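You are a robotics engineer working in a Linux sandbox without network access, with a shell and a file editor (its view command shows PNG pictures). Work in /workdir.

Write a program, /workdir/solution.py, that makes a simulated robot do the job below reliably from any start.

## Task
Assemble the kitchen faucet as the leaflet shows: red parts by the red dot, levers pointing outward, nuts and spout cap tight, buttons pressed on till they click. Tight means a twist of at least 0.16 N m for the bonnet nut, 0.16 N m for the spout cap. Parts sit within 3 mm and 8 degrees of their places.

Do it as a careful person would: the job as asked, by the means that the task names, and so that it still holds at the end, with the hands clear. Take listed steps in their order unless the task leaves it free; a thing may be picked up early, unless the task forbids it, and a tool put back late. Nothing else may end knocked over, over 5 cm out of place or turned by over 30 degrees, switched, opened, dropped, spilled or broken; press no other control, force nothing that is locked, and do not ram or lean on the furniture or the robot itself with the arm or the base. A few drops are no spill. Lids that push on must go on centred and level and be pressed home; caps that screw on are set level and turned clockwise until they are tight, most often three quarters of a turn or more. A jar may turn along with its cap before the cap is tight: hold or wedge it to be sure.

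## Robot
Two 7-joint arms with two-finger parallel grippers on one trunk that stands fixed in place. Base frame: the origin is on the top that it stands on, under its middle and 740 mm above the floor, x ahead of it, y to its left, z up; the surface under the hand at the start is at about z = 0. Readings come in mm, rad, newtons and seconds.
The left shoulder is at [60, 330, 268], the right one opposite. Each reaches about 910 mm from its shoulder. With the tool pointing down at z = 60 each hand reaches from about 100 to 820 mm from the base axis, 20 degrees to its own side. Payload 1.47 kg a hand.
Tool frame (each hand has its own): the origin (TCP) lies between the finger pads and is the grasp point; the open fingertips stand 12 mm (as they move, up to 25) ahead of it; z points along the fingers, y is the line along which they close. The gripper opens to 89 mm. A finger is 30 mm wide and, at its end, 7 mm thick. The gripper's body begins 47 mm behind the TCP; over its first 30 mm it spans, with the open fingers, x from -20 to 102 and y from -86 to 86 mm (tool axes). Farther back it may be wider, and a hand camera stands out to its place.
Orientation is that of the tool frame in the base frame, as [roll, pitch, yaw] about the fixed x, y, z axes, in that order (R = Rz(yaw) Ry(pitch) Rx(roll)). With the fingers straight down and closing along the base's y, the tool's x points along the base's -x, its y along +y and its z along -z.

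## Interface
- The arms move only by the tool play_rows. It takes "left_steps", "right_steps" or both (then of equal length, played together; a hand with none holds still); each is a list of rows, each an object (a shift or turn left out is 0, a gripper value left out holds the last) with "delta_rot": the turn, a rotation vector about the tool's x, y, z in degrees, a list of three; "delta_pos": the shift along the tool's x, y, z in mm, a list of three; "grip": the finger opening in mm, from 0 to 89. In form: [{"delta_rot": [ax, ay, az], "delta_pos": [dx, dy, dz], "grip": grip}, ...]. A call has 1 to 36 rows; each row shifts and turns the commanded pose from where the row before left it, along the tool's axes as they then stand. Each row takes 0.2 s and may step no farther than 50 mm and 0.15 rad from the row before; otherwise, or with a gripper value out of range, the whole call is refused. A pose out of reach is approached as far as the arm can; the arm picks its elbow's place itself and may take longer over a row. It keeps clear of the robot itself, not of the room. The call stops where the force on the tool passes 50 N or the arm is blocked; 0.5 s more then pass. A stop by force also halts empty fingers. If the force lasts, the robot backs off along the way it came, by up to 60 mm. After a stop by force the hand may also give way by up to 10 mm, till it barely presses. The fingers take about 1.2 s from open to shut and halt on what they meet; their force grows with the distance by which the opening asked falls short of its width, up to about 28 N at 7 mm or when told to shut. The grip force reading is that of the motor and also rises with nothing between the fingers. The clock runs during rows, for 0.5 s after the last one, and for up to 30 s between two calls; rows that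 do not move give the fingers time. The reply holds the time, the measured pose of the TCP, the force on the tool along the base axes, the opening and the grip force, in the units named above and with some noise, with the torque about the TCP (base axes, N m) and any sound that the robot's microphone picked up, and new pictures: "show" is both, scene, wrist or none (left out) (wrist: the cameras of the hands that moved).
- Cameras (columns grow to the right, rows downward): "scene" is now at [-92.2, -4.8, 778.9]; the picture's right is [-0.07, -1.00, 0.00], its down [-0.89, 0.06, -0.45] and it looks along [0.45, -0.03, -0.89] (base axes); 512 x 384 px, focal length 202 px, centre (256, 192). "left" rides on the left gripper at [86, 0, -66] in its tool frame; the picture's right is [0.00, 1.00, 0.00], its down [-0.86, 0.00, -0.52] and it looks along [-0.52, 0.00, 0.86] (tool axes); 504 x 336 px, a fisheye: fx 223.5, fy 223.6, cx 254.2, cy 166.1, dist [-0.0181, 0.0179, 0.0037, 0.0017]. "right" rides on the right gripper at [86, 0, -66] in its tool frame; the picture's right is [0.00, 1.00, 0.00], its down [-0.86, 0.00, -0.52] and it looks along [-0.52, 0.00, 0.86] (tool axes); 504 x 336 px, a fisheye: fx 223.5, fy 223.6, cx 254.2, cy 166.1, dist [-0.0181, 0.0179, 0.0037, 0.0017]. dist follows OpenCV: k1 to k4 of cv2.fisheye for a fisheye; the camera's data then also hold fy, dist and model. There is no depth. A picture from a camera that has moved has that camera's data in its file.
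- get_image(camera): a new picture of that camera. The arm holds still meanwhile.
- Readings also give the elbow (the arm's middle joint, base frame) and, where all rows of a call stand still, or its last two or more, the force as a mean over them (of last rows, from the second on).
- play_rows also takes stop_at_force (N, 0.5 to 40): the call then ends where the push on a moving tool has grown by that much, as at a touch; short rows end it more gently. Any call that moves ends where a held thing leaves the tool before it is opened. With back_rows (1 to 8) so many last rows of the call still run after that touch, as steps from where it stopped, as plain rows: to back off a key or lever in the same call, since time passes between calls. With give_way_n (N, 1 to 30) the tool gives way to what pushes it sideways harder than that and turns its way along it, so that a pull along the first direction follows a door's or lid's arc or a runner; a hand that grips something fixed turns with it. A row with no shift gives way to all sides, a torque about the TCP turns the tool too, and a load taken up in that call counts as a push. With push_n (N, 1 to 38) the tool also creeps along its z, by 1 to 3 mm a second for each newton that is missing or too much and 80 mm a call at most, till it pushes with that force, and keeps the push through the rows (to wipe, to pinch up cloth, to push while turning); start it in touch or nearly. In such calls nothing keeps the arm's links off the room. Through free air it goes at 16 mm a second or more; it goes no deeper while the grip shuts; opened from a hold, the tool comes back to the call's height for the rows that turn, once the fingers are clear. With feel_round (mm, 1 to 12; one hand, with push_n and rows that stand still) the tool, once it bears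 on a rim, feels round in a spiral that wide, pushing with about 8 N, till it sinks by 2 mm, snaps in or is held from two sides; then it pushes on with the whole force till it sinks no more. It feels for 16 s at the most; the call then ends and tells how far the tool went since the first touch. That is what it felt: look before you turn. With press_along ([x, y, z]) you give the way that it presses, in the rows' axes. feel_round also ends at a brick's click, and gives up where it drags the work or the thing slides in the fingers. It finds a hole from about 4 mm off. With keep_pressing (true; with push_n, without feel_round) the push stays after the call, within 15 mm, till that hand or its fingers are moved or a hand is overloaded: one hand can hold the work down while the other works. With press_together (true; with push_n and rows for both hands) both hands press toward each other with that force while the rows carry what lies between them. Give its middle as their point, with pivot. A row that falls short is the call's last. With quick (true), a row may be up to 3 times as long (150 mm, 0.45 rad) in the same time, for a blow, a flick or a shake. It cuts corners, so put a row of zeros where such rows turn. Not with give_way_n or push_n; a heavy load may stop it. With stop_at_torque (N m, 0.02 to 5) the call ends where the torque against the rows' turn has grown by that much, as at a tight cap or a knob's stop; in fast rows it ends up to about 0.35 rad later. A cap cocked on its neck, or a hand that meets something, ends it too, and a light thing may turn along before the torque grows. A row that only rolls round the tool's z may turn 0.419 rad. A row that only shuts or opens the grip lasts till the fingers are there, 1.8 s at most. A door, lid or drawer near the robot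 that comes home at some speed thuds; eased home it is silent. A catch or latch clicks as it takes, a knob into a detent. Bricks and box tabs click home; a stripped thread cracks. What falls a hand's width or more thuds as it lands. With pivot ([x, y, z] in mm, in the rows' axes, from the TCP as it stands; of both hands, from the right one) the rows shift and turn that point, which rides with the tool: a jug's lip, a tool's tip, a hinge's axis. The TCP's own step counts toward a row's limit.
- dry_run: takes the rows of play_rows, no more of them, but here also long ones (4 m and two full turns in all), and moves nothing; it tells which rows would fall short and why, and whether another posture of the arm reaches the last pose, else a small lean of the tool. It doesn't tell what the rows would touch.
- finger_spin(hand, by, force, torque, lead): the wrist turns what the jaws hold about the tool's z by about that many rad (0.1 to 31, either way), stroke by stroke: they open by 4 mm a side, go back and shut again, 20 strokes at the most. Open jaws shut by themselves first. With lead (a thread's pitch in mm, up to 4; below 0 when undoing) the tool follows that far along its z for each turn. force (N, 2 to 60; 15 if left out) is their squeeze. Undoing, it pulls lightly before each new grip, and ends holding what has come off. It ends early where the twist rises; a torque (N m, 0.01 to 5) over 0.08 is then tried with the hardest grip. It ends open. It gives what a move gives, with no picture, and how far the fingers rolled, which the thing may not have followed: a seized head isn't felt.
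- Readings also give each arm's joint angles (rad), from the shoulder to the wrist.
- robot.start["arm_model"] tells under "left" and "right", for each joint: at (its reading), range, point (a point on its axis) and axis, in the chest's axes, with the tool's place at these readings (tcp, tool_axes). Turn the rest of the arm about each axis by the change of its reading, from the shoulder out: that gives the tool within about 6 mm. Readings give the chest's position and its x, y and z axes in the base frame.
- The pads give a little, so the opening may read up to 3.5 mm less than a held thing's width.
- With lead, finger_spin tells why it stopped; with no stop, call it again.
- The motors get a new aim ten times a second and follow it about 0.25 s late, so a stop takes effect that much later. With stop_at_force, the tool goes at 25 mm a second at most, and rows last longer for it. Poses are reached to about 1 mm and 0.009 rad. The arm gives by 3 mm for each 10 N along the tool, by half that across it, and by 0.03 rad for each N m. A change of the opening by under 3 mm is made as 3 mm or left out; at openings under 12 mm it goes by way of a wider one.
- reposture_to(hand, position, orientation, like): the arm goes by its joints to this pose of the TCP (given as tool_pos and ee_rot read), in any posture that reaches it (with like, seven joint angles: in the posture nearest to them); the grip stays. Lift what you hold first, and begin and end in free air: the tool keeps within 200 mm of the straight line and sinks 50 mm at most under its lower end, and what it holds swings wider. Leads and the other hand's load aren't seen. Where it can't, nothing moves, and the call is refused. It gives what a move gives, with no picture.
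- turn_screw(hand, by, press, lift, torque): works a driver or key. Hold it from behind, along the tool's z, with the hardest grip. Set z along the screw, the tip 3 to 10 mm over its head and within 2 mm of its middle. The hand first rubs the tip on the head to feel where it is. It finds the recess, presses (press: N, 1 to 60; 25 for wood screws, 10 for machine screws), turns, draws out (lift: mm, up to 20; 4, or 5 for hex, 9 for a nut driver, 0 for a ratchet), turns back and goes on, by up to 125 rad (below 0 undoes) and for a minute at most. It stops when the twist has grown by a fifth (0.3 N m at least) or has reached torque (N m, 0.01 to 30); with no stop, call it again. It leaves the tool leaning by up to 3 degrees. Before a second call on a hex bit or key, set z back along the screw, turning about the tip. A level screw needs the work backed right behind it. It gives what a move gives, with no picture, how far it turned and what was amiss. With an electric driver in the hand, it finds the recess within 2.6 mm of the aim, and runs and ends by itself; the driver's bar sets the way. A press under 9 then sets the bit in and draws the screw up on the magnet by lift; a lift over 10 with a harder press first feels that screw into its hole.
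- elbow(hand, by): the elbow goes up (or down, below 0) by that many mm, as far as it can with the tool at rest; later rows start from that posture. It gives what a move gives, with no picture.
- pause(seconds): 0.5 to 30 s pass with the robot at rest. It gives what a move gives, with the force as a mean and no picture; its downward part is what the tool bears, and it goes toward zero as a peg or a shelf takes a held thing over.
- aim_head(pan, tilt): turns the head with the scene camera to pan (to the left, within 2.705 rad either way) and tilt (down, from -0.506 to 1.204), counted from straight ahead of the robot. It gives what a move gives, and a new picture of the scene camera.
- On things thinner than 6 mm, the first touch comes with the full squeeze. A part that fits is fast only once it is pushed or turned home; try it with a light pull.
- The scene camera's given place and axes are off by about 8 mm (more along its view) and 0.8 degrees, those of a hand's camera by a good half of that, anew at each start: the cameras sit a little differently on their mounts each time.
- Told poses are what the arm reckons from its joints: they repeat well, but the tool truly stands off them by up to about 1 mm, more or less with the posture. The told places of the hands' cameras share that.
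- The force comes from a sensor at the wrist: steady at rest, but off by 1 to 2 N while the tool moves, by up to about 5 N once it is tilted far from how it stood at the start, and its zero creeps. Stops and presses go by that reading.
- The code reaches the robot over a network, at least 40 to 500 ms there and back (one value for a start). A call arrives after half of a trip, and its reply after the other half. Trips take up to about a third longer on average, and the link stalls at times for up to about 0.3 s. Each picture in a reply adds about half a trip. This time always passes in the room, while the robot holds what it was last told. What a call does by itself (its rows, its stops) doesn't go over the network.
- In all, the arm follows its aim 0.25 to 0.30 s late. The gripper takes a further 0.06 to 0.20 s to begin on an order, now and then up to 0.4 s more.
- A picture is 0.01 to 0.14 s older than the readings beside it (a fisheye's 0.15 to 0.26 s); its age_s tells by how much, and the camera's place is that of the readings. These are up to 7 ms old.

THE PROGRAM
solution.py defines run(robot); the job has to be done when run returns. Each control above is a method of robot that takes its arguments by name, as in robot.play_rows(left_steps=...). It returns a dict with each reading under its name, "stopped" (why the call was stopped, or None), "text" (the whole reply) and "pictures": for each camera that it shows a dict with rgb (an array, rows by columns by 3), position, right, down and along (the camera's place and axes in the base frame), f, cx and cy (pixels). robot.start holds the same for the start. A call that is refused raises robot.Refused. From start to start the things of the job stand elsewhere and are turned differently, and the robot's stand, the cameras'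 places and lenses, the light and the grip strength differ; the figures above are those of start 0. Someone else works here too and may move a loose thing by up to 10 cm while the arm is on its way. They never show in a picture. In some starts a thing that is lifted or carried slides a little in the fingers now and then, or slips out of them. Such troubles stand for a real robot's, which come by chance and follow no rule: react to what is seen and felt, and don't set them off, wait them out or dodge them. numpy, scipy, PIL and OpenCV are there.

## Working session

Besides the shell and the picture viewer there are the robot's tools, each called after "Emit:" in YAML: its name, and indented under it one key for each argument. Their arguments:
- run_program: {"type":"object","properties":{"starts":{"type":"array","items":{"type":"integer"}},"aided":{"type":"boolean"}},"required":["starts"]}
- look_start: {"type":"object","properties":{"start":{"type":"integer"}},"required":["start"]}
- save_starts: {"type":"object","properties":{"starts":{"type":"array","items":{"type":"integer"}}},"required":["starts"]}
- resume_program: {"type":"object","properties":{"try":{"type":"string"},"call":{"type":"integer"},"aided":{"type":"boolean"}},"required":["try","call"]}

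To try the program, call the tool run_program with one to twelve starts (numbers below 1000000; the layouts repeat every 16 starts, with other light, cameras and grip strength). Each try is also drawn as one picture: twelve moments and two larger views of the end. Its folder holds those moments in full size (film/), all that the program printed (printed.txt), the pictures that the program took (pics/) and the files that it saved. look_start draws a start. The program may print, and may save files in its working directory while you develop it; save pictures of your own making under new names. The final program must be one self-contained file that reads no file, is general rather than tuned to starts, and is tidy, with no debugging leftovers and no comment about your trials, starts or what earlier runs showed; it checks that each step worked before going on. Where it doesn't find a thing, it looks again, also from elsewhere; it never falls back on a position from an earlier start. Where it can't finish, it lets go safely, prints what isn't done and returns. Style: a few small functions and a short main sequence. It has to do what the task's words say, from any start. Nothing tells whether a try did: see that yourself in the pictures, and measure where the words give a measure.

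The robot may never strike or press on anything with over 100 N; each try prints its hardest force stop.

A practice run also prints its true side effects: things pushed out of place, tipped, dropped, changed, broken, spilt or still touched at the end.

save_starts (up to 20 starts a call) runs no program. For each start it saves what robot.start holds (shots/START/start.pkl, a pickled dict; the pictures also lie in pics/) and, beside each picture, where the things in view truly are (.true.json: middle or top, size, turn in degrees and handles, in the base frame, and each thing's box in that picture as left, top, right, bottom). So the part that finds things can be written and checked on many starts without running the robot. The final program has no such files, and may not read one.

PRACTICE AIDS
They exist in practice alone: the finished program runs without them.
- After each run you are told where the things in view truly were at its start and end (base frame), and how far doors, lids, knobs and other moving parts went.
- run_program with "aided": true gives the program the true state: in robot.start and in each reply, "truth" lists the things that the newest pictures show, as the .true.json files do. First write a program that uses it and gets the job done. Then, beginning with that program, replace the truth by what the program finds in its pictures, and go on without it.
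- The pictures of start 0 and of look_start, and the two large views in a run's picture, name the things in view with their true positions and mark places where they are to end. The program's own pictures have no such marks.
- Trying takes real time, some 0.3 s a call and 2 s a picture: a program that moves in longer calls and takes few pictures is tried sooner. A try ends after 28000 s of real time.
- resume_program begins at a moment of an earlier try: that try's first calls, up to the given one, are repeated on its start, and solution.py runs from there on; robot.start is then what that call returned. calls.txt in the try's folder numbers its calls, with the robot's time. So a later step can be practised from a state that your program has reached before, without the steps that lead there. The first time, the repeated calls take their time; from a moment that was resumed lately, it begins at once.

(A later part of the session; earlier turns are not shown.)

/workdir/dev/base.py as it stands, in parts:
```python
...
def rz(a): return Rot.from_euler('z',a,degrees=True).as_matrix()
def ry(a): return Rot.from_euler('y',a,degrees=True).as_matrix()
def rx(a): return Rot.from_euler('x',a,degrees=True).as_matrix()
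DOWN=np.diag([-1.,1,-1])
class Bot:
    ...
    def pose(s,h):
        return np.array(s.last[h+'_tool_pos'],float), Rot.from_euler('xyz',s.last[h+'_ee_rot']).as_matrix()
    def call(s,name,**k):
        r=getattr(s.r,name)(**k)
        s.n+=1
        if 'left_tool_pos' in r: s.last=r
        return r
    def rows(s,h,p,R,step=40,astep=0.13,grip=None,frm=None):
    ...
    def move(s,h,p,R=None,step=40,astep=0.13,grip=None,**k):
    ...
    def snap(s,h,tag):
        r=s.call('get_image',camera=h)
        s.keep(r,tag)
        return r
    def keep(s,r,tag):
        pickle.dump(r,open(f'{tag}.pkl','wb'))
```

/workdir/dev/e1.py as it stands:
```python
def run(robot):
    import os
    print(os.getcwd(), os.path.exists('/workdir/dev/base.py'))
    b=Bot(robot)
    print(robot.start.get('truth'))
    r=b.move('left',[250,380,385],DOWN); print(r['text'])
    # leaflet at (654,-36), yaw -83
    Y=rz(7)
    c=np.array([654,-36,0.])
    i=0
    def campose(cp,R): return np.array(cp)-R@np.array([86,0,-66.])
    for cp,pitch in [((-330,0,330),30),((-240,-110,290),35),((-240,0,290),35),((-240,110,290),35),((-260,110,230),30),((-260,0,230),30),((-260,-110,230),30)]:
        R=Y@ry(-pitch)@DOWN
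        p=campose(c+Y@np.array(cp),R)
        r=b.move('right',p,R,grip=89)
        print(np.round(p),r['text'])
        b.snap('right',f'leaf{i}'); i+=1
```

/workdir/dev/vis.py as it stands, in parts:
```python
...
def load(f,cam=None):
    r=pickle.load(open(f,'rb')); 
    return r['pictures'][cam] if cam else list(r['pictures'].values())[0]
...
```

View /workdir/dev/m.png

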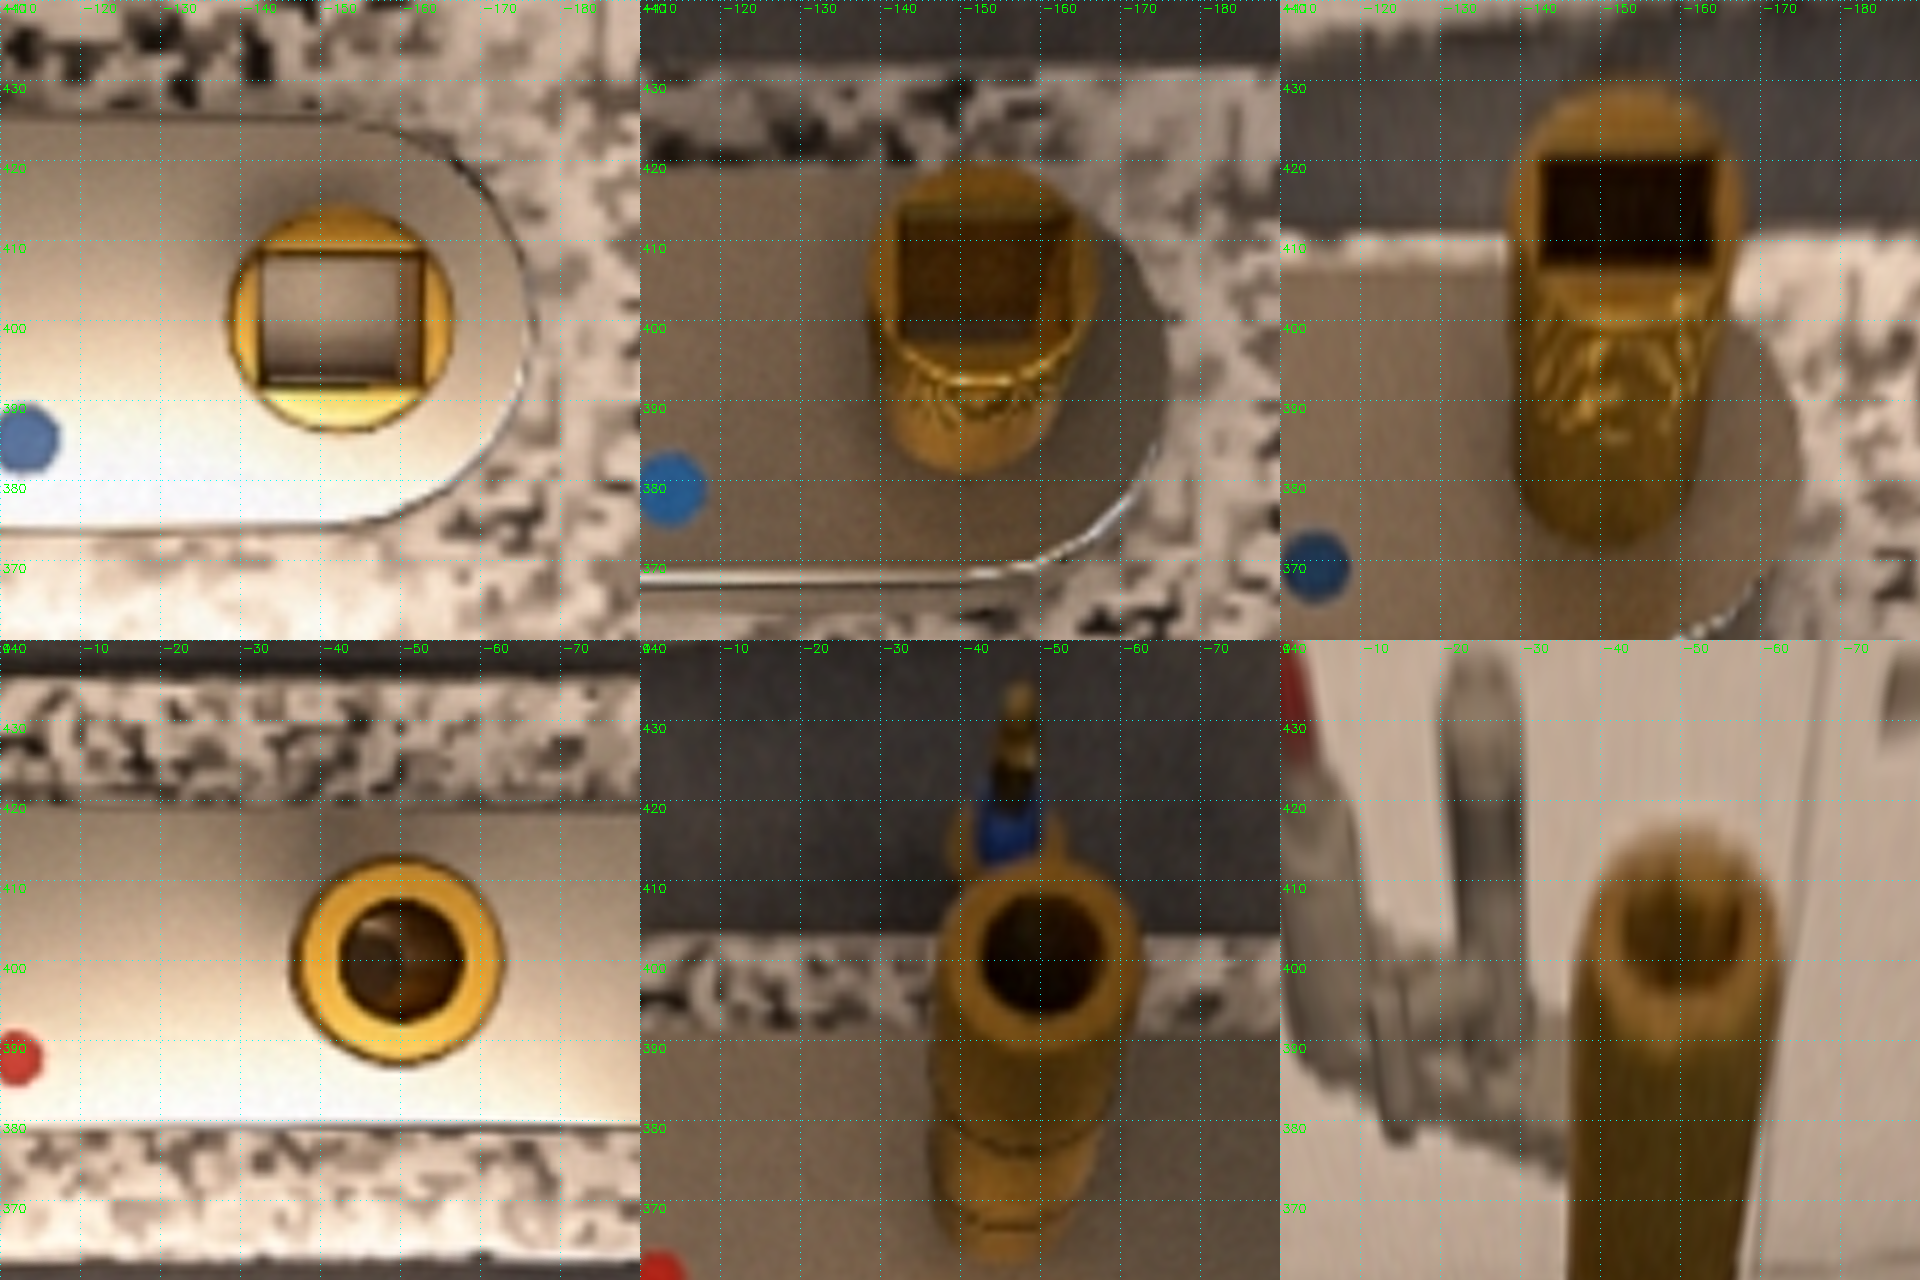

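```bash
cd /workdir && python3 - <<'E'
s=open('dev/base.py').read()
s=s.replace("""        s.keep(r,tag)
        return r""","""        r={**s.last,**r}
        s.keep(r,tag)
        return r""")
s+='''    def grip(s,h,g,n=1):
        return s.call('play_rows',**{h+'_steps':[{'grip':g}]*n})
def brief(r,h):
    extra=[l for l in r['text'].split('\\n') if not any(l.startswith(k) for k in ('left_','right_','chest','head','time_s','left joints','right joints'))]
    return f"t={r['time_s']} p={r[h+'_tool_pos']} rot={r[h+'_ee_rot']} F={r[h+'_ft_force']} T={r[h+'_torque']} gap={r[h+'_finger_gap']} gf={r[h+'_grasp_force']} stop={r['stopped']} {extra}"
CAM=np.array([86,0,-66.]); AL=np.array([-0.517,0,0.856])
def look(b,h,target,dist,yaw,elev,tag):
    R=rz(yaw)@ry(elev-58.9)@DOWN
    cp=np.array(target,float)-R@AL*dist
    p=cp-R@CAM
    r=b.move(h,p,R,grip=89)
    if r['stopped'] or np.linalg.norm(np.array(r[h+'_tool_pos'])-p)>3: print(tag,np.round(p),brief(r,h))
    b.snap(h,tag)
def up(b,h,z=230):
    p,R=b.pose(h); p[2]=max(p[2],z); b.move(h,p,R)
'''
open('dev/base.py','w').write(s)
E
cat > dev/e3.py <<'E'
def run(robot):
    b=Bot(robot)
    h='right'
    b.move('left',[300,400,385],DOWN)
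    # calibration views
    for i,(y,yaw,el) in enumerate([(-50,0,59),(-50,-60,59),(-50,-120,59),(-50,-180,59),(-50,-90,85),(-50,-20,85),(-50,30,45)]):
        look(b,h,[400,y,48],230,yaw,el,f'calR{i}')
    b.move(h,[270,-120,200],DOWN)
    b.move(h,[270,-120,60],DOWN)
    print(brief(b.last,h))
    for k in range(3):
        r=b.call('play_rows',right_steps=[{}]); print('still',brief(r,h))
    for g in (89,75,60,45,30,20,12,0):
        b.move(h,[270,-120,33],DOWN,grip=g); r=b.grip(h,g); print(g,brief(r,h))
        b.snap(h,f'fing{g}')
        r=b.move(h,[270,-120,5],DOWN,step=1.0,stop_at_force=3); print('touch',brief(r,h))
        r=b.call('pause',seconds=0.5); print('pause',brief(r,h))
    r=b.call('play_rows',right_steps=[{'delta_pos':[0,0,2]}]); print('2 more',brief(r,h))
    r=b.call('play_rows',right_steps=[{'delta_pos':[0,0,2]}]); print('2 more',brief(r,h))
    r=b.call('play_rows',right_steps=[{}]); print('0',brief(r,h))
    r=b.call('play_rows',right_steps=[{'delta_pos':[0,0,-20]}]); print('20 back',brief(r,h))
    b.move(h,[270,-120,250],DOWN,grip=89)
    look(b,h,[0,0,100],330,-200,40,'trunk0')
    look(b,h,[0,0,100],330,-200,59,'trunk1')
    print(robot.dry_run(right_steps=b.rows(h,[160,-310,30],DOWN,1000,3)))
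    print(robot.dry_run(right_steps=b.rows(h,[260,-110,30],rz(-150)@DOWN,1000,3)))
    print(robot.dry_run(right_steps=b.rows(h,[60,-100,30],rz(-150)@DOWN,100,3)))
    b.move(h,[300,-200,300],rz(-90)@DOWN)
    # right hand as viewer
    RV=rx(90)@rz(-90)@DOWN
    r=b.move(h,[350,20,200],RV); print('viewer',brief(r,h),r['right_joint angles'])
    h='left'
    def show(name,xy,ztcp,opening,yaw,zc):
        R=rz(yaw)@DOWN
        b.move(h,[*xy,200],R,grip=opening)
        b.move(h,[*xy,ztcp+50],R); b.snap(h,name+'_hover')
        r=b.move(h,[*xy,ztcp],R,step=10,stop_at_force=8); print(name,brief(r,h))
        b.snap(h,name+'_open')
        r=b.grip(h,0); print(name,brief(r,h))
        b.snap(h,name+'_shut')
        b.move(h,[*xy,380],R); b.snap(h,name+'_held')
        for k,(yw,dz,d) in enumerate([(90,0,16),(0,0,16),(0,45,-5)]):
            p=np.array([350,20+d,200+86+dz+ztcp-zc])
            b.move(h,p+[0,0,50],rz(yw)@DOWN); r=b.move(h,p,rz(yw)@DOWN)
            b.snap('right',f'{name}_side{k}')
        print(name,brief(r,h))
        b.move(h,[350,200,380],R)
        b.move(h,[*xy,200],R); b.move(h,[*xy,ztcp+10],R); b.move(h,[*xy,ztcp],R,step=3,stop_at_force=4); b.grip(h,opening); b.move(h,[*xy,200],R)
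    show('cart',(476,135),52,40,43,25)
    show('nut',(299,65),26,55,24,8)
    show('bell',(268,302),40,75,90,20)
    show('div',(419,362),42,40,0,14)
E
cat dev/base.py dev/e3.py > solution.py
```

```text
(no output)
```

Emit:
run_program:
  starts: [0]
  aided: true

```text
start 0: the program ran to its end; ended at 233 s after 170 calls; force stops 0; side effects: none; picture: runs/005_start0/film.png
truly, at the start (base frame, mm): hot cartridge middle [476.0, 135.0, 30.0], turned 133.0 degrees; bell cover middle [268.0, 302.0, 20.0], turned 67.0 degrees; lever handle middle [186.0, -110.0, 8.0], turned -4.0 degrees; cold cartridge middle [489.0, -53.0, 30.0], turned -104.0 degrees; bell cover middle [506.0, 253.0, 20.0], turned 169.0 degrees; lever handle middle [145.0, -169.0, 8.0], turned -169.0 degrees; spray diverter middle [419.0, 362.0, 14.0], turned -9.0 degrees; bearing ring middle [342.0, 343.0, 5.0], turned 91.0 degrees; swivel spout middle [375.0, -396.0, 29.0], turned 144.0 degrees; bonnet nut middle [173.0, 4.0, 8.0], turned -149.0 degrees; hot button middle [202.0, -262.0, 6.0], turned 75.0 degrees; bonnet nut middle [299.0, 65.0, 8.0], turned 24.0 degrees; cold button middle [178.0, -219.0, 6.0], turned -17.0 degrees; spout cap middle [339.0, -264.0, 16.0], turned 27.0 degrees; leaflet middle [654.0, -36.0, 133.0], turned -83.0 degrees
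truly, at the end (base frame, mm): hot cartridge middle [477.0, 134.0, 30.0], turned 134.0 degrees; bell cover middle [269.0, 302.0, 20.0], turned 67.0 degrees; lever handle middle [186.0, -110.0, 8.0], turned -4.0 degrees; cold cartridge middle [489.0, -53.0, 30.0], turned -104.0 degrees; bell cover middle [506.0, 253.0, 20.0], turned 169.0 degrees; lever handle middle [145.0, -169.0, 8.0], turned -169.0 degrees; spray diverter middle [418.0, 362.0, 14.0], turned -9.0 degrees; bearing ring middle [342.0, 343.0, 5.0], turned 91.0 degrees; swivel spout middle [375.0, -396.0, 29.0], turned 144.0 degrees; bonnet nut middle [173.0, 4.0, 8.0], turned -149.0 degrees; hot button middle [202.0, -262.0, 6.0], turned 75.0 degrees; bonnet nut middle [299.0, 65.0, 8.0], turned 25.0 degrees; cold button middle [178.0, -219.0, 6.0], turned -17.0 degrees; spout cap middle [339.0, -264.0, 16.0], turned 27.0 degrees
ame': 'hot button', 'centre': [202.0, -262.0, 6.0], 'size': [21.0, 21.0, 13.0], 'yaw': 75.0, 'tilt': 0, 'foot_top_z': [0.0, 13.0]}, {'name': 'bonnet nut', 'centre': [299.0, 65.0, 8.0], 'size': [34.0, 39.0, 15.0], 'yaw': 24.0, 'tilt': 0, 'foot_top_z': [0.0, 15.0]}, {'name': 'cold button', 'centre': [178.0, -219.0, 6.0], 'size': [21.0, 21.0, 13.0], 'yaw': -17.0, 'tilt': 0, 'foot_top_z': [0.0, 13.0]}, {'name': 'spout cap', 'centre': [339.0, -264.0, 16.0], 'size': [40.0, 40.0, 32.0], 'yaw': 27.0, 'tilt': 0, 'foot_top_z': [0.0, 32.0]}], 'pictures': {}}
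viewer t=97.5 p=[159.1, -64.2, 274.8] rot=[3.065, 0.29, -0.829] F=[-0.1, 0.4, -0.1] T=[-0.05, 0.01, -0.02] gap=88.8 gf=0.1 stop=None ['right hand out of reach, approached as far as the arm can: row 1 (row 1: joint 1, 2, 7 at its end (1 is at the shoulder); short by 10.0 mm and 0.122 rad)'] [3.063, -1.983, -0.602, 2.395, -0.993, 2.215, -3.054]
cart t=104.5 p=[475.4, 135.1, 51.4] rot=[3.142, 0.0, -2.398] F=[-0.1, 0.2, 0.0] T=[-0.03, -0.01, -0.01] gap=40.0 gf=0.1 stop=None []
cart t=106.5 p=[475.5, 135.0, 51.7] rot=[-3.14, 0.0, -2.398] F=[-0.1, 0.1, 0.1] T=[0.0, -0.01, 0.0] gap=14.0 gf=28.1 stop=None []
cart t=120.2 p=[351.0, 15.1, 358.0] rot=[-3.138, 0.003, -3.135] F=[0.1, 0.1, -0.4] T=[-0.01, 0.01, 0.0] gap=14.0 gf=27.9 stop=None []
nut t=136.8 p=[299.0, 65.3, 25.8] rot=[-3.138, 0.002, -2.725] F=[0.0, -0.1, -0.1] T=[0.02, -0.01, 0.0] gap=54.8 gf=0.0 stop=None []
nut t=139.1 p=[298.8, 65.3, 25.9] rot=[-3.138, 0.002, -2.725] F=[-0.1, 0.3, -0.1] T=[-0.01, -0.01, -0.01] gap=39.2 gf=27.6 stop=None []
nut t=152.9 p=[350.4, 15.4, 348.9] rot=[3.142, 0.002, 3.138] F=[-0.2, 0.2, -0.6] T=[-0.03, -0.03, -0.01] gap=39.2 gf=26.9 stop=None []
bell t=169.8 p=[268.1, 302.0, 39.9] rot=[-3.142, 0.0, -1.573] F=[-0.2, 0.4, -0.2] T=[-0.06, -0.04, 0.0] gap=75.3 gf=0.1 stop=None []
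bell t=172.3 p=[268.2, 302.0, 40.1] rot=[-3.142, 0.0, -1.573] F=[-0.5, -0.1, 0.4] T=[-0.04, -0.07, -0.01] gap=49.1 gf=27.1 stop=None []
bell t=186.1 p=[350.6, 15.2, 351.3] rot=[3.138, -0.002, 3.138] F=[-0.1, 0.4, -0.8] T=[-0.06, -0.03, 0.0] gap=49.1 gf=27.1 stop=None []
div t=205.2 p=[418.9, 362.2, 42.8] rot=[-3.14, 0.001, 3.14] F=[-0.1, 0.4, -0.1] T=[-0.07, -0.01, 0.0] gap=40.5 gf=0.0 stop=None []
div t=206.9 p=[418.8, 362.2, 42.8] rot=[-3.14, 0.001, 3.14] F=[0.1, 0.5, -0.1] T=[-0.07, 0.01, 0.0] gap=18.9 gf=28.2 stop=None []
div t=221.7 p=[350.6, 14.8, 359.7] rot=[-3.135, 0.005, 3.138] F=[-0.1, 0.4, -0.5] T=[-0.05, -0.01, -0.01] gap=18.9 gf=28.2 stop=None []
```

```bash
cd /workdir; python3 - <<'E'
import re
for l in open('runs/005_start0/printed.txt'):
    l=re.sub(r"'truth': \[.*\]",'',l)
    print(l.rstrip()[:900])
    if l.startswith('viewer'): break
E
cd dev; python3 -c "
import pickle
for n in [f'calR{i}' for i in range(7)]+['trunk0','trunk1']:
    r=pickle.load(open(f'../runs/005_start0/{n}.pkl','rb')); print(n,r['right_joint angles'],r['right_tool_pos'],r['right_elbow'])
"
```

```text
t=24.9 p=[269.6, -120.1, 59.4] rot=[-3.138, -0.005, -3.14] F=[0.0, -0.1, 0.0] T=[0.01, 0.0, 0.0] gap=88.8 gf=0.1 stop=None []
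still t=25.9 p=[269.7, -119.9, 59.4] rot=[-3.141, -0.002, -3.14] F=[0.2, 0.2, 0.2] T=[-0.03, 0.03, 0.0] gap=88.8 gf=0.1 stop=None []
still t=26.8 p=[269.8, -119.9, 59.4] rot=[-3.141, -0.002, -3.14] F=[0.3, 0.1, 0.2] T=[-0.01, 0.04, 0.0] gap=88.8 gf=0.0 stop=None []
still t=27.7 p=[269.8, -119.9, 59.4] rot=[-3.141, -0.002, -3.14] F=[0.1, -0.2, 0.0] T=[0.02, 0.01, 0.0] gap=88.8 gf=0.0 stop=None []
89 t=29.5 p=[270.1, -120.7, 32.6] rot=[-3.141, -0.002, -3.14] F=[0.0, -0.1, -0.1] T=[0.01, 0.0, 0.0] gap=88.8 gf=0.1 stop=None []
touch t=34.8 p=[270.3, -120.0, 12.2] rot=[-3.141, -0.002, -3.14] F=[0.5, -0.1, 0.1] T=[0.0, 0.04, 0.01] gap=88.8 gf=0.0 stop=stopped in row 22 (right hand): the force on the tool changed by as much as was asked; the commanded pose now lies on the row's line, as far along as the tool got ["stopped in row 22 (right hand): the force on the tool changed by as much as was asked; the commanded pose now lies on the row's line, as far along as the tool got"]
pause t=36.0 p=[270.2, -120.1, 12.2] rot=[-3.141, -0.002, -3.14] F=[0.2, -0.1, 0.1] T=[0.02, 0.03, 0.0] gap=88.8 gf=0.0 stop=None []
75 t=38.3 p=[269.7, -120.3, 33.5] rot=[3.142, 0.0, 3.136] F=[0.1, -0.1, -0.2] T=[0.01, 0.01, 0.0] gap=74.8 gf=0.1 stop=None []
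touch t=42.8 p=[270.3, -120.3, 17.4] rot=[3.141, 0.0, 3.135] F=[0.5, 0.1, 1.1] T=[-0.02, 0.0, 0.0] gap=74.8 gf=0.4 stop=stopped in row 18 (right hand): the force on the tool changed by as much as was asked; the commanded pose now lies on the row's line, as far along as the tool got ["stopped in row 18 (right hand): the force on the tool changed by as much as was asked; the commanded pose now lies on the row's line, as far along as the tool got"]
pause t=44.0 p=[270.3, -120.4, 17.4] rot=[3.141, 0.0, -3.14] F=[0.4, -0.1, 0.3] T=[0.02, 0.04, -0.01] gap=74.8 gf=0.0 stop=None []
60 t=46.4 p=[269.2, -119.8, 33.1] rot=[-3.14, 0.0, 3.134] F=[0.1, 0.0, -0.3] T=[0.0, 0.0, -0.01] gap=59.9 gf=0.0 stop=None []
touch t=50.0 p=[269.6, -119.4, 21.1] rot=[-3.14, 0.0, -3.14] F=[-0.2, -0.4, 1.5] T=[0.0, 0.01, -0.01] gap=59.9 gf=0.0 stop=stopped in row 14 (right hand): the force on the tool changed by as much as was asked; the commanded pose now lies on the row's line, as far along as the tool got ["stopped in row 14 (right hand): the force on the tool changed by as much as was asked; the commanded pose now lies on the row's line, as far along as the tool got"]
pause t=51.2 p=[269.6, -119.4, 21.2] rot=[-3.14, 0.0, -3.14] F=[0.1, 0.1, 0.4] T=[-0.02, 0.01, -0.01] gap=59.9 gf=0.1 stop=None []
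45 t=53.5 p=[270.4, -120.7, 32.8] rot=[-3.14, 0.0, -3.14] F=[-0.2, 0.4, 0.1] T=[-0.06, -0.03, 0.0] gap=44.8 gf=0.1 stop=None []
touch t=56.8 p=[270.0, -120.4, 23.5] rot=[-3.14, 0.0, -3.138] F=[-0.4, 0.1, 0.6] T=[-0.04, -0.04, 0.0] gap=44.8 gf=0.0 stop=stopped in row 12 (right hand): the force on the tool changed by as much as was asked; the commanded pose now lies on the row's line, as far along as the tool got ["stopped in row 12 (right hand): the force on the tool changed by as much as was asked; the commanded pose now lies on the row's line, as far along as the tool got"]
pause t=57.9 p=[270.0, -120.3, 23.5] rot=[-3.14, 0.0, -3.138] F=[-0.2, 0.2, 0.2] T=[-0.04, -0.01, 0.0] gap=44.8 gf=0.0 stop=None []
30 t=60.3 p=[270.0, -120.4, 33.0] rot=[3.135, 0.0, 3.137] F=[0.3, 0.2, -0.1] T=[-0.04, 0.03, 0.0] gap=30.0 gf=0.0 stop=None []
touch t=63.3 p=[270.2, -119.9, 25.0] rot=[3.136, 0.0, 3.137] F=[-0.3, 0.5, 0.4] T=[-0.06, 0.0, -0.01] gap=30.0 gf=0.0 stop=stopped in row 11 (right hand): the force on the tool changed by as much as was asked; the commanded pose now lies on the row's line, as far along as the tool got ["stopped in row 11 (right hand): the force on the tool changed by as much as was asked; the commanded pose now lies on the row's line, as far along as the tool got"]
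pause t=64.5 p=[270.2, -120.0, 25.0] rot=[3.134, 0.0, 3.136] F=[-0.1, 0.4, 0.5] T=[-0.05, -0.03, 0.0] gap=30.0 gf=0.1 stop=None []
20 t=66.8 p=[269.1, -119.8, 33.0] rot=[-3.14, 0.0, -3.138] F=[-0.1, 0.4, -0.1] T=[-0.05, -0.02, 0.0] gap=20.0 gf=0.2 stop=None []
touch t=69.8 p=[269.6, -120.0, 25.4] rot=[-3.14, 0.0, -3.138] F=[-0.2, 0.1, 0.7] T=[-0.03, 0.01, 0.0] gap=20.0 gf=0.1 stop=stopped in row 10 (right hand): the force on the tool changed by as much as was asked; the commanded pose now lies on the row's line, as far along as the tool got ["stopped in row 10 (right hand): the force on the tool changed by as much as was asked; the commanded pose now lies on the row's line, as far along as the tool got"]
pause t=70.9 p=[269.7, -119.9, 25.4] rot=[-3.14, 0.0, -3.138] F=[0.0, 0.0, -0.2] T=[0.0, 0.0, -0.01] gap=20.0 gf=0.1 stop=None []
12 t=73.3 p=[269.7, -120.2, 32.4] rot=[-3.14, 0.0, -3.138] F=[0.1, 0.6, -0.5] T=[-0.09, 0.01, 0.0] gap=11.9 gf=0.1 stop=None []
touch t=76.2 p=[269.9, -120.1, 25.1] rot=[-3.14, 0.0, 3.136] F=[0.1, 0.0, 0.2] T=[0.0, -0.01, 0.0] gap=11.9 gf=0.0 stop=stopped in row 10 (right hand): the force on the tool changed by as much as was asked; the commanded pose now lies on the row's line, as far along as the tool got ["stopped in row 10 (right hand): the force on the tool changed by as much as was asked; the commanded pose now lies on the row's line, as far along as the tool got"]
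pause t=77.3 p=[269.8, -120.1, 25.1] rot=[-3.14, 0.0, 3.136] F=[-0.2, 0.2, -0.2] T=[-0.04, -0.03, 0.0] gap=11.9 gf=0.0 stop=None []
0 t=79.7 p=[269.8, -120.3, 32.5] rot=[-3.14, 0.0, -3.138] F=[0.0, 0.0, -0.3] T=[0.01, 0.0, -0.01] gap=0.0 gf=23.0 stop=None []
touch t=82.7 p=[270.3, -119.9, 24.5] rot=[-3.14, 0.0, -3.138] F=[0.1, 0.3, 0.5] T=[-0.03, 0.0, 0.0] gap=0.0 gf=23.2 stop=stopped in row 11 (right hand): the force on the tool changed by as much as was asked; the commanded pose now lies on the row's line, as far along as the tool got ["stopped in row 11 (right hand): the force on the tool changed by as much as was asked; the commanded pose now lies on the row's line, as far along as the tool got"]
pause t=83.9 p=[270.3, -120.0, 24.5] rot=[-3.14, 0.0, -3.138] F=[0.1, 0.2, 0.1] T=[-0.03, 0.0, 0.0] gap=0.0 gf=23.0 stop=None []
2 more t=84.8 p=[270.3, -119.9, 24.5] rot=[-3.14, 0.0, -3.138] F=[-2.1, -2.0, 7.4] T=[-0.09, 0.0, 0.0] gap=0.0 gf=23.2 stop=None []
2 more t=85.7 p=[270.3, -119.9, 24.4] rot=[-3.138, 0.0, -3.138] F=[-4.4, -4.4, 14.9] T=[-0.11, 0.04, -0.01] gap=0.0 gf=23.0 stop=None []
0 t=86.6 p=[270.3, -119.9, 24.4] rot=[-3.138, 0.0, -3.138] F=[-4.4, -4.4, 14.6] T=[-0.11, 0.06, -0.02] gap=0.0 gf=22.1 stop=None []
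20 back t=87.5 p=[269.9, -119.9, 40.3] rot=[-3.14, 0.0, -3.138] F=[0.2, 0.4, 0.1] T=[-0.05, 0.03, 0.0] gap=0.0 gf=22.5 stop=None []
trunk0 [141. -51. 277.] t=93.9 p=[162.2, -63.0, 273.6] rot=[3.065, 0.304, -0.84] F=[0.0, 0.5, -0.3] T=[-0.06, 0.02, -0.02] gap=88.8 gf=0.0 stop=None ['right hand out of reach, approached as far as the arm can: row 19 (row 19: joint 1, 2, 7 at its end (1 is at the shoulder); short by 4.0 mm and 0.087 rad)']
trunk1 [ 79. -29. 317.] t=95.0 p=[159.1, -63.1, 274.9] rot=[3.065, 0.29, -0.829] F=[0.0, 0.6, -0.1] T=[-0.07, 0.02, -0.01] gap=88.8 gf=0.0 stop=None ['right hand out of reach, approached as far as the arm can: row 1 (row 1: joint 1, 2, 7 at its end (1 is at the shoulder); short by 17.0 mm and 0.105 rad)']
{'stopped': None, 'text': "right hand would fall short: row 1 (row 1: the arm would meet the robot's body; short by 169.0 mm and 1.134 rad; no clear posture reaches the last pose from here)", 'right hand would fall short': "row 1 (row 1: the arm would meet the robot's body; short by 169.0 mm and 1.134 rad; no clear posture reaches the last pose from here)", , 'pictures': {}}
{'stopped': None, 'text': 'right hand would fall short: row 1 (row 1: joint 1, 2, 7 at its end (1 is at the shoulder); short by 268.0 mm and 1.379 rad; another posture of the arm reaches the last pose)', 'right hand would fall short': 'row 1 (row 1: joint 1, 2, 7 at its end (1 is at the shoulder); short by 268.0 mm and 1.379 rad; another posture of the arm reaches the last pose)', , 'pictures': {}}
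{'stopped': None, 'text': 'right hand would fall short: row 1, 2, 3 (row 1: joint 1, 2, 7 at its end (1 is at the shoulder); short by 87.0 mm and 0.454 rad; no clear posture reaches the last pose from here; it does with the tool turned by [0.227, 0.14, 0.0] rad about the base axes)', 'right hand would fall short': 'row 1, 2, 3 (row 1: joint 1, 2, 7 at its end (1 is at the shoulder); short by 87.0 mm and 0.454 rad; no clear posture reaches the last pose from here; it does with the tool turned by [0.227, 0.14, 0.0] rad about the base axes)', , 'pictures': {}}
viewer t=97.5 p=[159.1, -64.2, 274.8] rot=[3.065, 0.29, -0.829] F=[-0.1, 0.4, -0.1] T=[-0.05, 0.01, -0.02] gap=88.8 gf=0.1 stop=None ['right hand out of reach, approached as far as the arm can: row 1 (row 1: joint 1, 2, 7 at its end (1 is at the shoulder); short by 10.0 mm and 0.122 rad)'] [3.063, -1.983, -0.602, 2.395, -0.993, 2.215, -3.054]
calR0 [1.065, -0.122, -0.318, 2.32, -0.049, 0.942, -2.363] [367.2, -50.2, 178.5] [81.1, -326.0, 565.0]
calR1 [1.009, -0.016, -0.248, 2.204, -0.003, 0.955, -1.328] [384.4, -20.9, 179.6] [96.0, -298.1, 562.2]
calR2 [0.96, 0.058, -0.253, 2.126, 0.021, 0.958, -0.351] [415.8, -22.6, 178.3] [109.1, -282.2, 558.0]
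calR3 [0.923, 0.038, -0.281, 2.145, 0.012, 0.953, 0.634] [432.3, -49.9, 179.7] [108.9, -289.9, 559.0]
calR4 [1.241, -0.293, -0.735, 2.517, 0.346, 0.644, -1.319] [400.6, -77.1, 180.2] [78.0, -386.1, 560.0]
calR5 [1.237, 0.344, -0.864, 1.871, 0.55, 1.447, -2.62] [426.1, -60.7, 179.2] [141.1, -219.0, 531.8]
calR6 [1.351, -0.457, -0.623, 2.656, -0.51, 0.684, -2.55] [345.0, -80.6, 167.7] [70.0, -426.0, 550.1]
trunk0 [3.06, -2.002, -0.599, 2.396, -1.005, 2.217, -3.058] [162.2, -63.0, 273.6] [345.8, -324.0, 185.0]
trunk1 [3.065, -1.983, -0.604, 2.391, -0.997, 2.215, -3.054] [159.1, -63.1, 274.9] [347.1, -321.7, 191.0]
```

View /workdir/runs/005_start0/film.png

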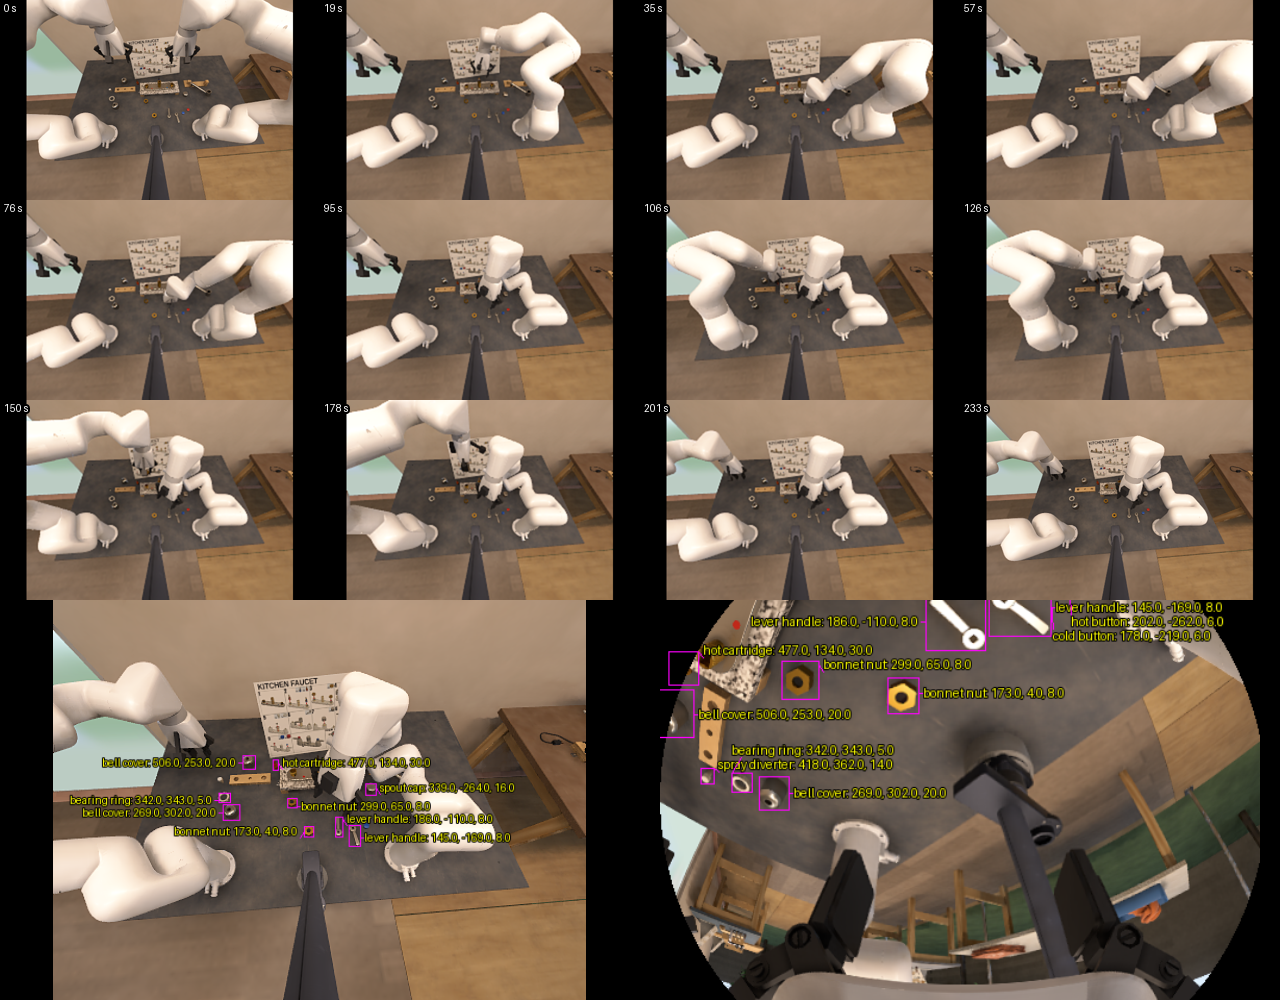

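```bash
cd /workdir && python3 - <<'E'
import pickle,numpy as np
for s in range(16):
    r=pickle.load(open(f'shots/{s}/start.pkl','rb'))
    o=[]
    for h,sy in(('left',330),('right',-330)):
        p=r[h+'_tool_pos']; o.append(f"{p} az={np.degrees(np.arctan2(p[1]-sy,p[0]-60)):.0f} {r[h+'_joint angles']}")
    print(s,*o,r['arm_model']['left']['point'][0],r['chest position'])
E
cat >> dev/base.py <<'E'
SH={'left':np.array([60.,330,0]),'right':np.array([60.,-330,0])}
def polar(h,p,R):
    d=np.array(p,float)-SH[h]; az=np.degrees(np.arctan2(d[1],d[0]))
    Q=rz(-az)@R; z=Q[:,2]; ax=np.cross([0,0,-1],z); n=np.linalg.norm(ax)
    sw=ax/max(n,1e-9)*np.arctan2(n,-z[2])
    T=Rot.from_rotvec(-sw).as_matrix()@Q@DOWN
    return np.array([az,np.hypot(d[0],d[1]),d[2],sw[0],sw[1],np.degrees(np.arctan2(T[1,0],T[0,0]))%360])
def unpolar(h,q):
    return SH[h]+rz(q[0])@[q[1],0,q[2]], rz(q[0])@Rot.from_rotvec([q[3],q[4],0]).as_matrix()@rz(q[5])@DOWN
def arc(h,a,b,step=40,astep=7):
    qa,qb=polar(h,*a),polar(h,*b); d=qb-qa
    n=int(np.ceil(max(1,np.linalg.norm([np.radians(d[0])*max(qa[1],qb[1]),d[1],d[2]])/step,(np.hypot(abs(d[0]+d[5]),np.degrees(np.hypot(d[3],d[4]))+abs(d[0])*0.3))/astep)))
    return [unpolar(h,qa+d*(i+1)/n) for i in range(n)]
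def torows(a,poses,grip=None):
    out=[]
    for b in poses:
        row={'delta_pos':(a[1].T@(b[0]-a[0])).tolist(),'delta_rot':Rot.from_matrix(a[1].T@b[1]).as_rotvec(degrees=True).tolist()}
        if grip is not None: row['grip']=grip
        out.append(row); a=b
    return out
def go(b,h,p,R,grip=None,**k):
    a=b.pose(h); rows=torows(a,arc(h,a,(np.array(p,float),R)),grip)
    while rows:
        part,rows=rows[:36],rows[36:]
        r=b.call('play_rows',**{h+'_steps':part},**({} if rows else k))
        if r['stopped'] or 'out of reach' in r['text']: print('go',np.round(p),brief(r,h),r[h+'_joint angles']); break
    return r
E
cat > dev/e4.py <<'E'
def run(robot):
    b=Bot(robot)
    go(b,'left',[200,650,350],rz(150)@DOWN)
    h='right'
    go(b,h,[400,-150,200],rz(-90)@DOWN)
    for ax in (0,1,2):
        o=[]
        for d in [0,.3,.3,.3,.3,-.3,-.3,-.3,-.3,1,-1]:
            v=[0,0,0]; v[ax]=d
            r=b.call('play_rows',right_steps=[{'delta_pos':v}]); o.append(r['right_tool_pos'])
        print(ax,o)
    go(b,h,[300,-200,300],rz(-90)@DOWN)
    RV=rx(90)@rz(-90)@DOWN
    r=b.move(h,[380,20,200],RV); print('viewer',brief(r,h),r['right_joint angles'])
    h='left'
    def show(name,xy,ztcp,opening,yaw,zc):
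        R=rz(yaw)@DOWN
        go(b,h,[*xy,250],R,grip=opening)
        b.move(h,[*xy,ztcp+50],R); b.snap(h,name+'_hover')
        r=b.move(h,[*xy,ztcp],R,step=10,stop_at_force=8)
        r=b.grip(h,0); print(name,brief(r,h))
        b.move(h,[*xy,380],R)
        for k,(yw,dz,d) in enumerate([(90,0,16),(0,0,16),(0,45,-5)]):
            p=np.array([380,20+d,200+86+dz+ztcp-zc])
            go(b,h,p+[0,0,50],rz(yw)@DOWN); r=go(b,h,p,rz(yw)@DOWN)
            b.snap('right',f'{name}_side{k}')
        print(name,brief(r,h))
        go(b,h,[380,200,380],rz(90)@DOWN)
        go(b,h,[*xy,250],R); b.move(h,[*xy,ztcp+10],R); b.move(h,[*xy,ztcp],R,step=3,stop_at_force=4); b.grip(h,opening); b.move(h,[*xy,250],R)
    show('cart',(476,135),52,40,43,25)
    show('nut',(299,65),26,55,54,8)
    show('bell',(268,302),40,75,90,20)
    show('div',(419,362),42,40,90,14)
    show('ring',(342,343),26,55,90,5)
    go(b,'left',[200,650,350],rz(150)@DOWN)
    r=b.move('right',[300,-200,300],rz(-90)@DOWN)
    import time
    for h,pts in (('right',[(161,-310),(103,-453),(145,-169),(53,-101),(86,-5),(61,-196)]),('left',[(161,-310),(86,-5),(67,103)])):
        if h=='left':
            go(b,'right',[100,-700,350],rz(-200)@DOWN); go(b,h,[350,100,300],rz(120)@DOWN)
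        for xy in pts:
            az=np.degrees(np.arctan2(xy[1]-SH[h][1],xy[0]-60))
            for tilt in (0,20,40):
                o=''; t0=time.time()
                for psi in range(30,360,30):
                    R=rz(az)@ry(tilt)@rz(psi)@DOWN
                    p=np.array([*xy,3.])-R[:,2]*25
                    a=b.pose(h); top=(p-R[:,2]*100,R)
                    ps=arc(h,a,top,150,30)+[(p,R)]
                    t=robot.dry_run(**{h+'_steps':torows(a,ps,40)})['text']
                    o+='.' if 'short' not in t else ('b' if 'body' in t else 'j' if 'joint' in t else '?')
                    if o[-1]=='?' or (psi==30 and tilt==0): print(t)
                print(h,xy,tilt,o,round(time.time()-t0,1))
E
cat dev/base.py dev/e4.py > solution.py
```

```text
0 [354.3, 166.8, 385.3] az=-29 [1.112, -0.518, -0.426, 2.019, -0.206, 1.6, -2.41] [358.8, -157.2, 362.4] az=30 [1.002, -0.48, -0.354, 2.077, -0.162, 1.518, -2.449] [60.0, 330.0, 0.0] [0.1, -0.2, 267.7]
1 [331.9, 208.7, 396.0] az=-24 [1.176, -0.681, -0.463, 2.065, -0.286, 1.698, -2.372] [377.4, -102.0, 422.6] az=36 [0.805, -0.251, -0.148, 1.738, -0.035, 1.649, -2.484] [60.0, 330.0, 0.0] [-0.1, -0.0, 267.9]
2 [526.8, 87.1, 359.8] az=-27 [0.059, 0.201, 0.489, 1.44, -0.093, 1.524, -2.599] [331.8, -208.1, 364.5] az=24 [1.087, -0.688, -0.431, 2.176, -0.267, 1.606, -2.405] [60.0, 330.0, 0.0] [0.3, 0.0, 268.1]
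3 [392.0, 245.5, 352.8] az=-14 [1.34, -0.707, -0.733, 2.091, -0.449, 1.611, -2.423] [318.3, -38.9, 417.2] az=48 [0.75, -0.257, 0.079, 1.763, 0.019, 1.635, -2.314] [60.0, 330.0, 0.0] [0.0, -0.2, 268.0]
4 [340.2, 314.1, 363.5] az=-3 [0.995, -0.846, -0.545, 2.201, -0.401, 1.7, -2.583] [385.3, -69.0, 337.6] az=39 [0.648, -0.208, 0.026, 1.948, 0.003, 1.403, -2.471] [60.0, 330.0, 0.0] [0.2, -0.1, 268.1]
5 [345.5, 398.0, 394.5] az=13 [-0.822, -0.653, 0.365, 2.084, 0.22, 1.674, 2.637] [391.6, 14.5, 408.6] az=46 [0.689, 0.04, 0.119, 1.475, -0.005, 1.627, -2.334] [60.0, 330.0, 0.0] [-0.2, 0.1, 268.1]
6 [362.5, 287.9, 319.3] az=-8 [0.642, -0.649, -0.363, 2.307, -0.218, 1.454, -2.768] [387.1, -60.4, 324.0] az=39 [0.625, -0.188, 0.058, 1.965, 0.01, 1.363, -2.461] [60.0, 330.0, 0.0] [-0.2, -0.0, 268.1]
7 [376.7, 107.1, 323.2] az=-35 [0.874, -0.321, -0.22, 2.084, -0.072, 1.37, -2.464] [329.7, -211.3, 424.7] az=24 [1.141, -0.641, -0.429, 1.963, -0.257, 1.768, -2.403] [60.0, 330.0, 0.0] [-0.1, 0.0, 268.0]
8 [358.2, 158.3, 391.5] az=-30 [1.093, -0.478, -0.408, 1.979, -0.185, 1.606, -2.423] [358.7, -155.3, 397.9] az=30 [1.206, -0.487, -0.48, 1.95, -0.218, 1.632, -2.381] [60.0, 330.0, 0.0] [0.2, -0.1, 268.0]
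9 [385.3, 74.0, 334.6] az=-38 [0.815, -0.222, -0.131, 1.967, -0.03, 1.395, -2.449] [324.4, -219.4, 372.0] az=23 [1.084, -0.726, -0.426, 2.173, -0.278, 1.646, -2.405] [60.0, 330.0, 0.0] [0.0, 0.2, 267.8]
10 [367.6, 136.0, 388.3] az=-32 [1.105, -0.408, -0.408, 1.941, -0.161, 1.578, -2.417] [358.0, -158.5, 358.0] az=30 [1.004, -0.487, -0.358, 2.094, -0.166, 1.508, -2.447] [60.0, 330.0, 0.0] [-0.1, -0.1, 267.9]
11 [352.7, 170.8, 385.1] az=-29 [1.112, -0.532, -0.428, 2.028, -0.213, 1.604, -2.41] [369.5, -129.5, 423.8] az=33 [1.016, -0.34, -0.335, 1.796, -0.11, 1.667, -2.454] [60.0, 330.0, 0.0] [0.1, 0.1, 267.9]
12 [384.0, 79.0, 320.0] az=-38 [0.607, -0.236, 0.047, 2.025, 0.01, 1.353, -2.491] [438.8, -221.5, 383.4] az=16 [1.618, -0.597, -0.935, 1.843, -0.471, 1.67, -2.416] [60.0, 330.0, 0.0] [0.1, -0.1, 268.0]
13 [366.6, 139.2, 390.7] az=-32 [1.1, -0.415, -0.407, 1.939, -0.161, 1.587, -2.419] [368.6, -132.2, 413.0] az=33 [1.018, -0.361, -0.339, 1.843, -0.119, 1.639, -2.452] [60.0, 330.0, 0.0] [0.0, -0.0, 267.9]
14 [394.7, 242.4, 343.9] az=-15 [1.34, -0.696, -0.744, 2.112, -0.45, 1.58, -2.421] [523.3, -88.3, 355.6] az=28 [0.075, 0.182, 0.463, 1.475, -0.08, 1.506, -2.604] [60.0, 330.0, 0.0] [0.1, -0.0, 268.2]
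15 [359.4, 155.6, 342.7] az=-30 [1.141, -0.511, -0.463, 2.133, -0.222, 1.478, -2.388] [422.8, -257.3, 341.3] az=11 [1.56, -0.791, -0.902, 2.035, -0.593, 1.651, -2.363] [60.0, 330.0, 0.0] [-0.2, 0.1, 268.0]
```

Emit:
run_program:
  starts: [0]
  aided: true

```text
start 0: the program ran to its end; ended at 278 s after 443 calls; force stops 1, the hardest at 50 N; side effects: none; picture: runs/006_start0/film.png
truly, at the start (base frame, mm): hot cartridge middle [476.0, 135.0, 30.0], turned 133.0 degrees; bell cover middle [268.0, 302.0, 20.0], turned 67.0 degrees; lever handle middle [186.0, -110.0, 8.0], turned -4.0 degrees; cold cartridge middle [489.0, -53.0, 30.0], turned -104.0 degrees; bell cover middle [506.0, 253.0, 20.0], turned 169.0 degrees; lever handle middle [145.0, -169.0, 8.0], turned -169.0 degrees; spray diverter middle [419.0, 362.0, 14.0], turned -9.0 degrees; bearing ring middle [342.0, 343.0, 5.0], turned 91.0 degrees; swivel spout middle [375.0, -396.0, 29.0], turned 144.0 degrees; bonnet nut middle [173.0, 4.0, 8.0], turned -149.0 degrees; hot button middle [202.0, -262.0, 6.0], turned 75.0 degrees; bonnet nut middle [299.0, 65.0, 8.0], turned 24.0 degrees; cold button middle [178.0, -219.0, 6.0], turned -17.0 degrees; spout cap middle [339.0, -264.0, 16.0], turned 27.0 degrees; leaflet middle [654.0, -36.0, 133.0], turned -83.0 degrees
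truly, at the end (base frame, mm): hot cartridge middle [476.0, 135.0, 30.0], turned 133.0 degrees; bell cover middle [268.0, 302.0, 20.0], turned 67.0 degrees; lever handle middle [186.0, -110.0, 8.0], turned -4.0 degrees; bell cover middle [506.0, 253.0, 20.0], turned 169.0 degrees; lever handle middle [145.0, -169.0, 8.0], turned -169.0 degrees; spray diverter middle [419.0, 361.0, 14.0], turned -9.0 degrees; bearing ring middle [342.0, 344.0, 5.0], turned 91.0 degrees; swivel spout middle [375.0, -396.0, 29.0], turned 144.0 degrees; bonnet nut middle [173.0, 4.0, 8.0], turned -149.0 degrees; hot button middle [202.0, -262.0, 6.0], turned 75.0 degrees; bonnet nut middle [298.0, 65.0, 8.0], turned 24.0 degrees; cold button middle [178.0, -219.0, 6.0], turned -17.0 degrees; spout cap middle [339.0, -264.0, 16.0], turned 27.0 degrees; leaflet middle [654.0, -36.0, 133.0], turned -83.0 degrees
e other arm; short by 43.0 mm and 0.332 rad; no clear posture reaches the last pose from here; it does with the tool turned by [-0.14, 0.157, 0.14] rad about the base axes)
left hand would fall short: row 6, 7 (row 6: the arm would meet the other arm; short by 44.0 mm and 0.279 rad; no clear posture reaches the last pose from here; it does with the tool turned by [-0.227, 0.087, 0.087] rad about the base axes)
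left hand would fall short: row 5, 6 (row 5: the arm would meet the other arm; short by 44.0 mm and 0.227 rad; no clear posture reaches the last pose from here; it does with the tool turned by [-0.262, -0.017, 0.0] rad about the base axes)
left hand would fall short: row 4, 5 (row 4: the arm would meet the other arm; short by 44.0 mm and 0.192 rad; no clear posture reaches the last pose from here; it does with the tool turned by [-0.262, 0.035, 0.035] rad about the base axes)
left hand would fall short: row 3, 4 (row 3: the arm would meet the other arm; short by 44.0 mm and 0.14 rad; no clear posture reaches the last pose from here)
left hand would fall short: row 3, 4 (row 3: the arm would meet the other arm; short by 44.0 mm and 0.105 rad; no clear posture reaches the last pose from here)
left hand would fall short: row 3, 4 (row 3: the arm would meet the other arm; short by 45.0 mm and 0.105 rad; no clear posture reaches the last pose from here; it does with the tool turned by [-0.052, -0.192, -0.157] rad about the base axes)
left hand would fall short: row 3, 4 (row 3: the arm would meet the other arm; short by 45.0 mm and 0.122 rad; no clear posture reaches the last pose from here; it does with the tool turned by [0.087, -0.192, -0.157] rad about the base axes)
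left hand would fall short: row 3, 4 (row 3: the arm would meet the other arm; short by 45.0 mm and 0.175 rad; no clear posture reaches the last pose from here; it does with the tool turned by [0.017, -0.209, -0.175] rad about the base axes)
left hand would fall short: row 4, 5 (row 4: the arm would meet the other arm; short by 45.0 mm and 0.227 rad; no clear posture reaches the last pose from here; it does with the tool turned by [0.14, -0.157, -0.14] rad about the base axes)
left hand would fall short: row 5, 6 (row 5: the arm would meet the other arm; short by 45.0 mm and 0.279 rad; no clear posture reaches the last pose from here)
left (86, -5) 40 ??????????? 5.2
every row is in reach
left (67, 103) 0 ....b...... 2.8
left (67, 103) 20 bbbbb.bb... 3.9
left (67, 103) 40 bbbbbbbbbbb 5.3
```

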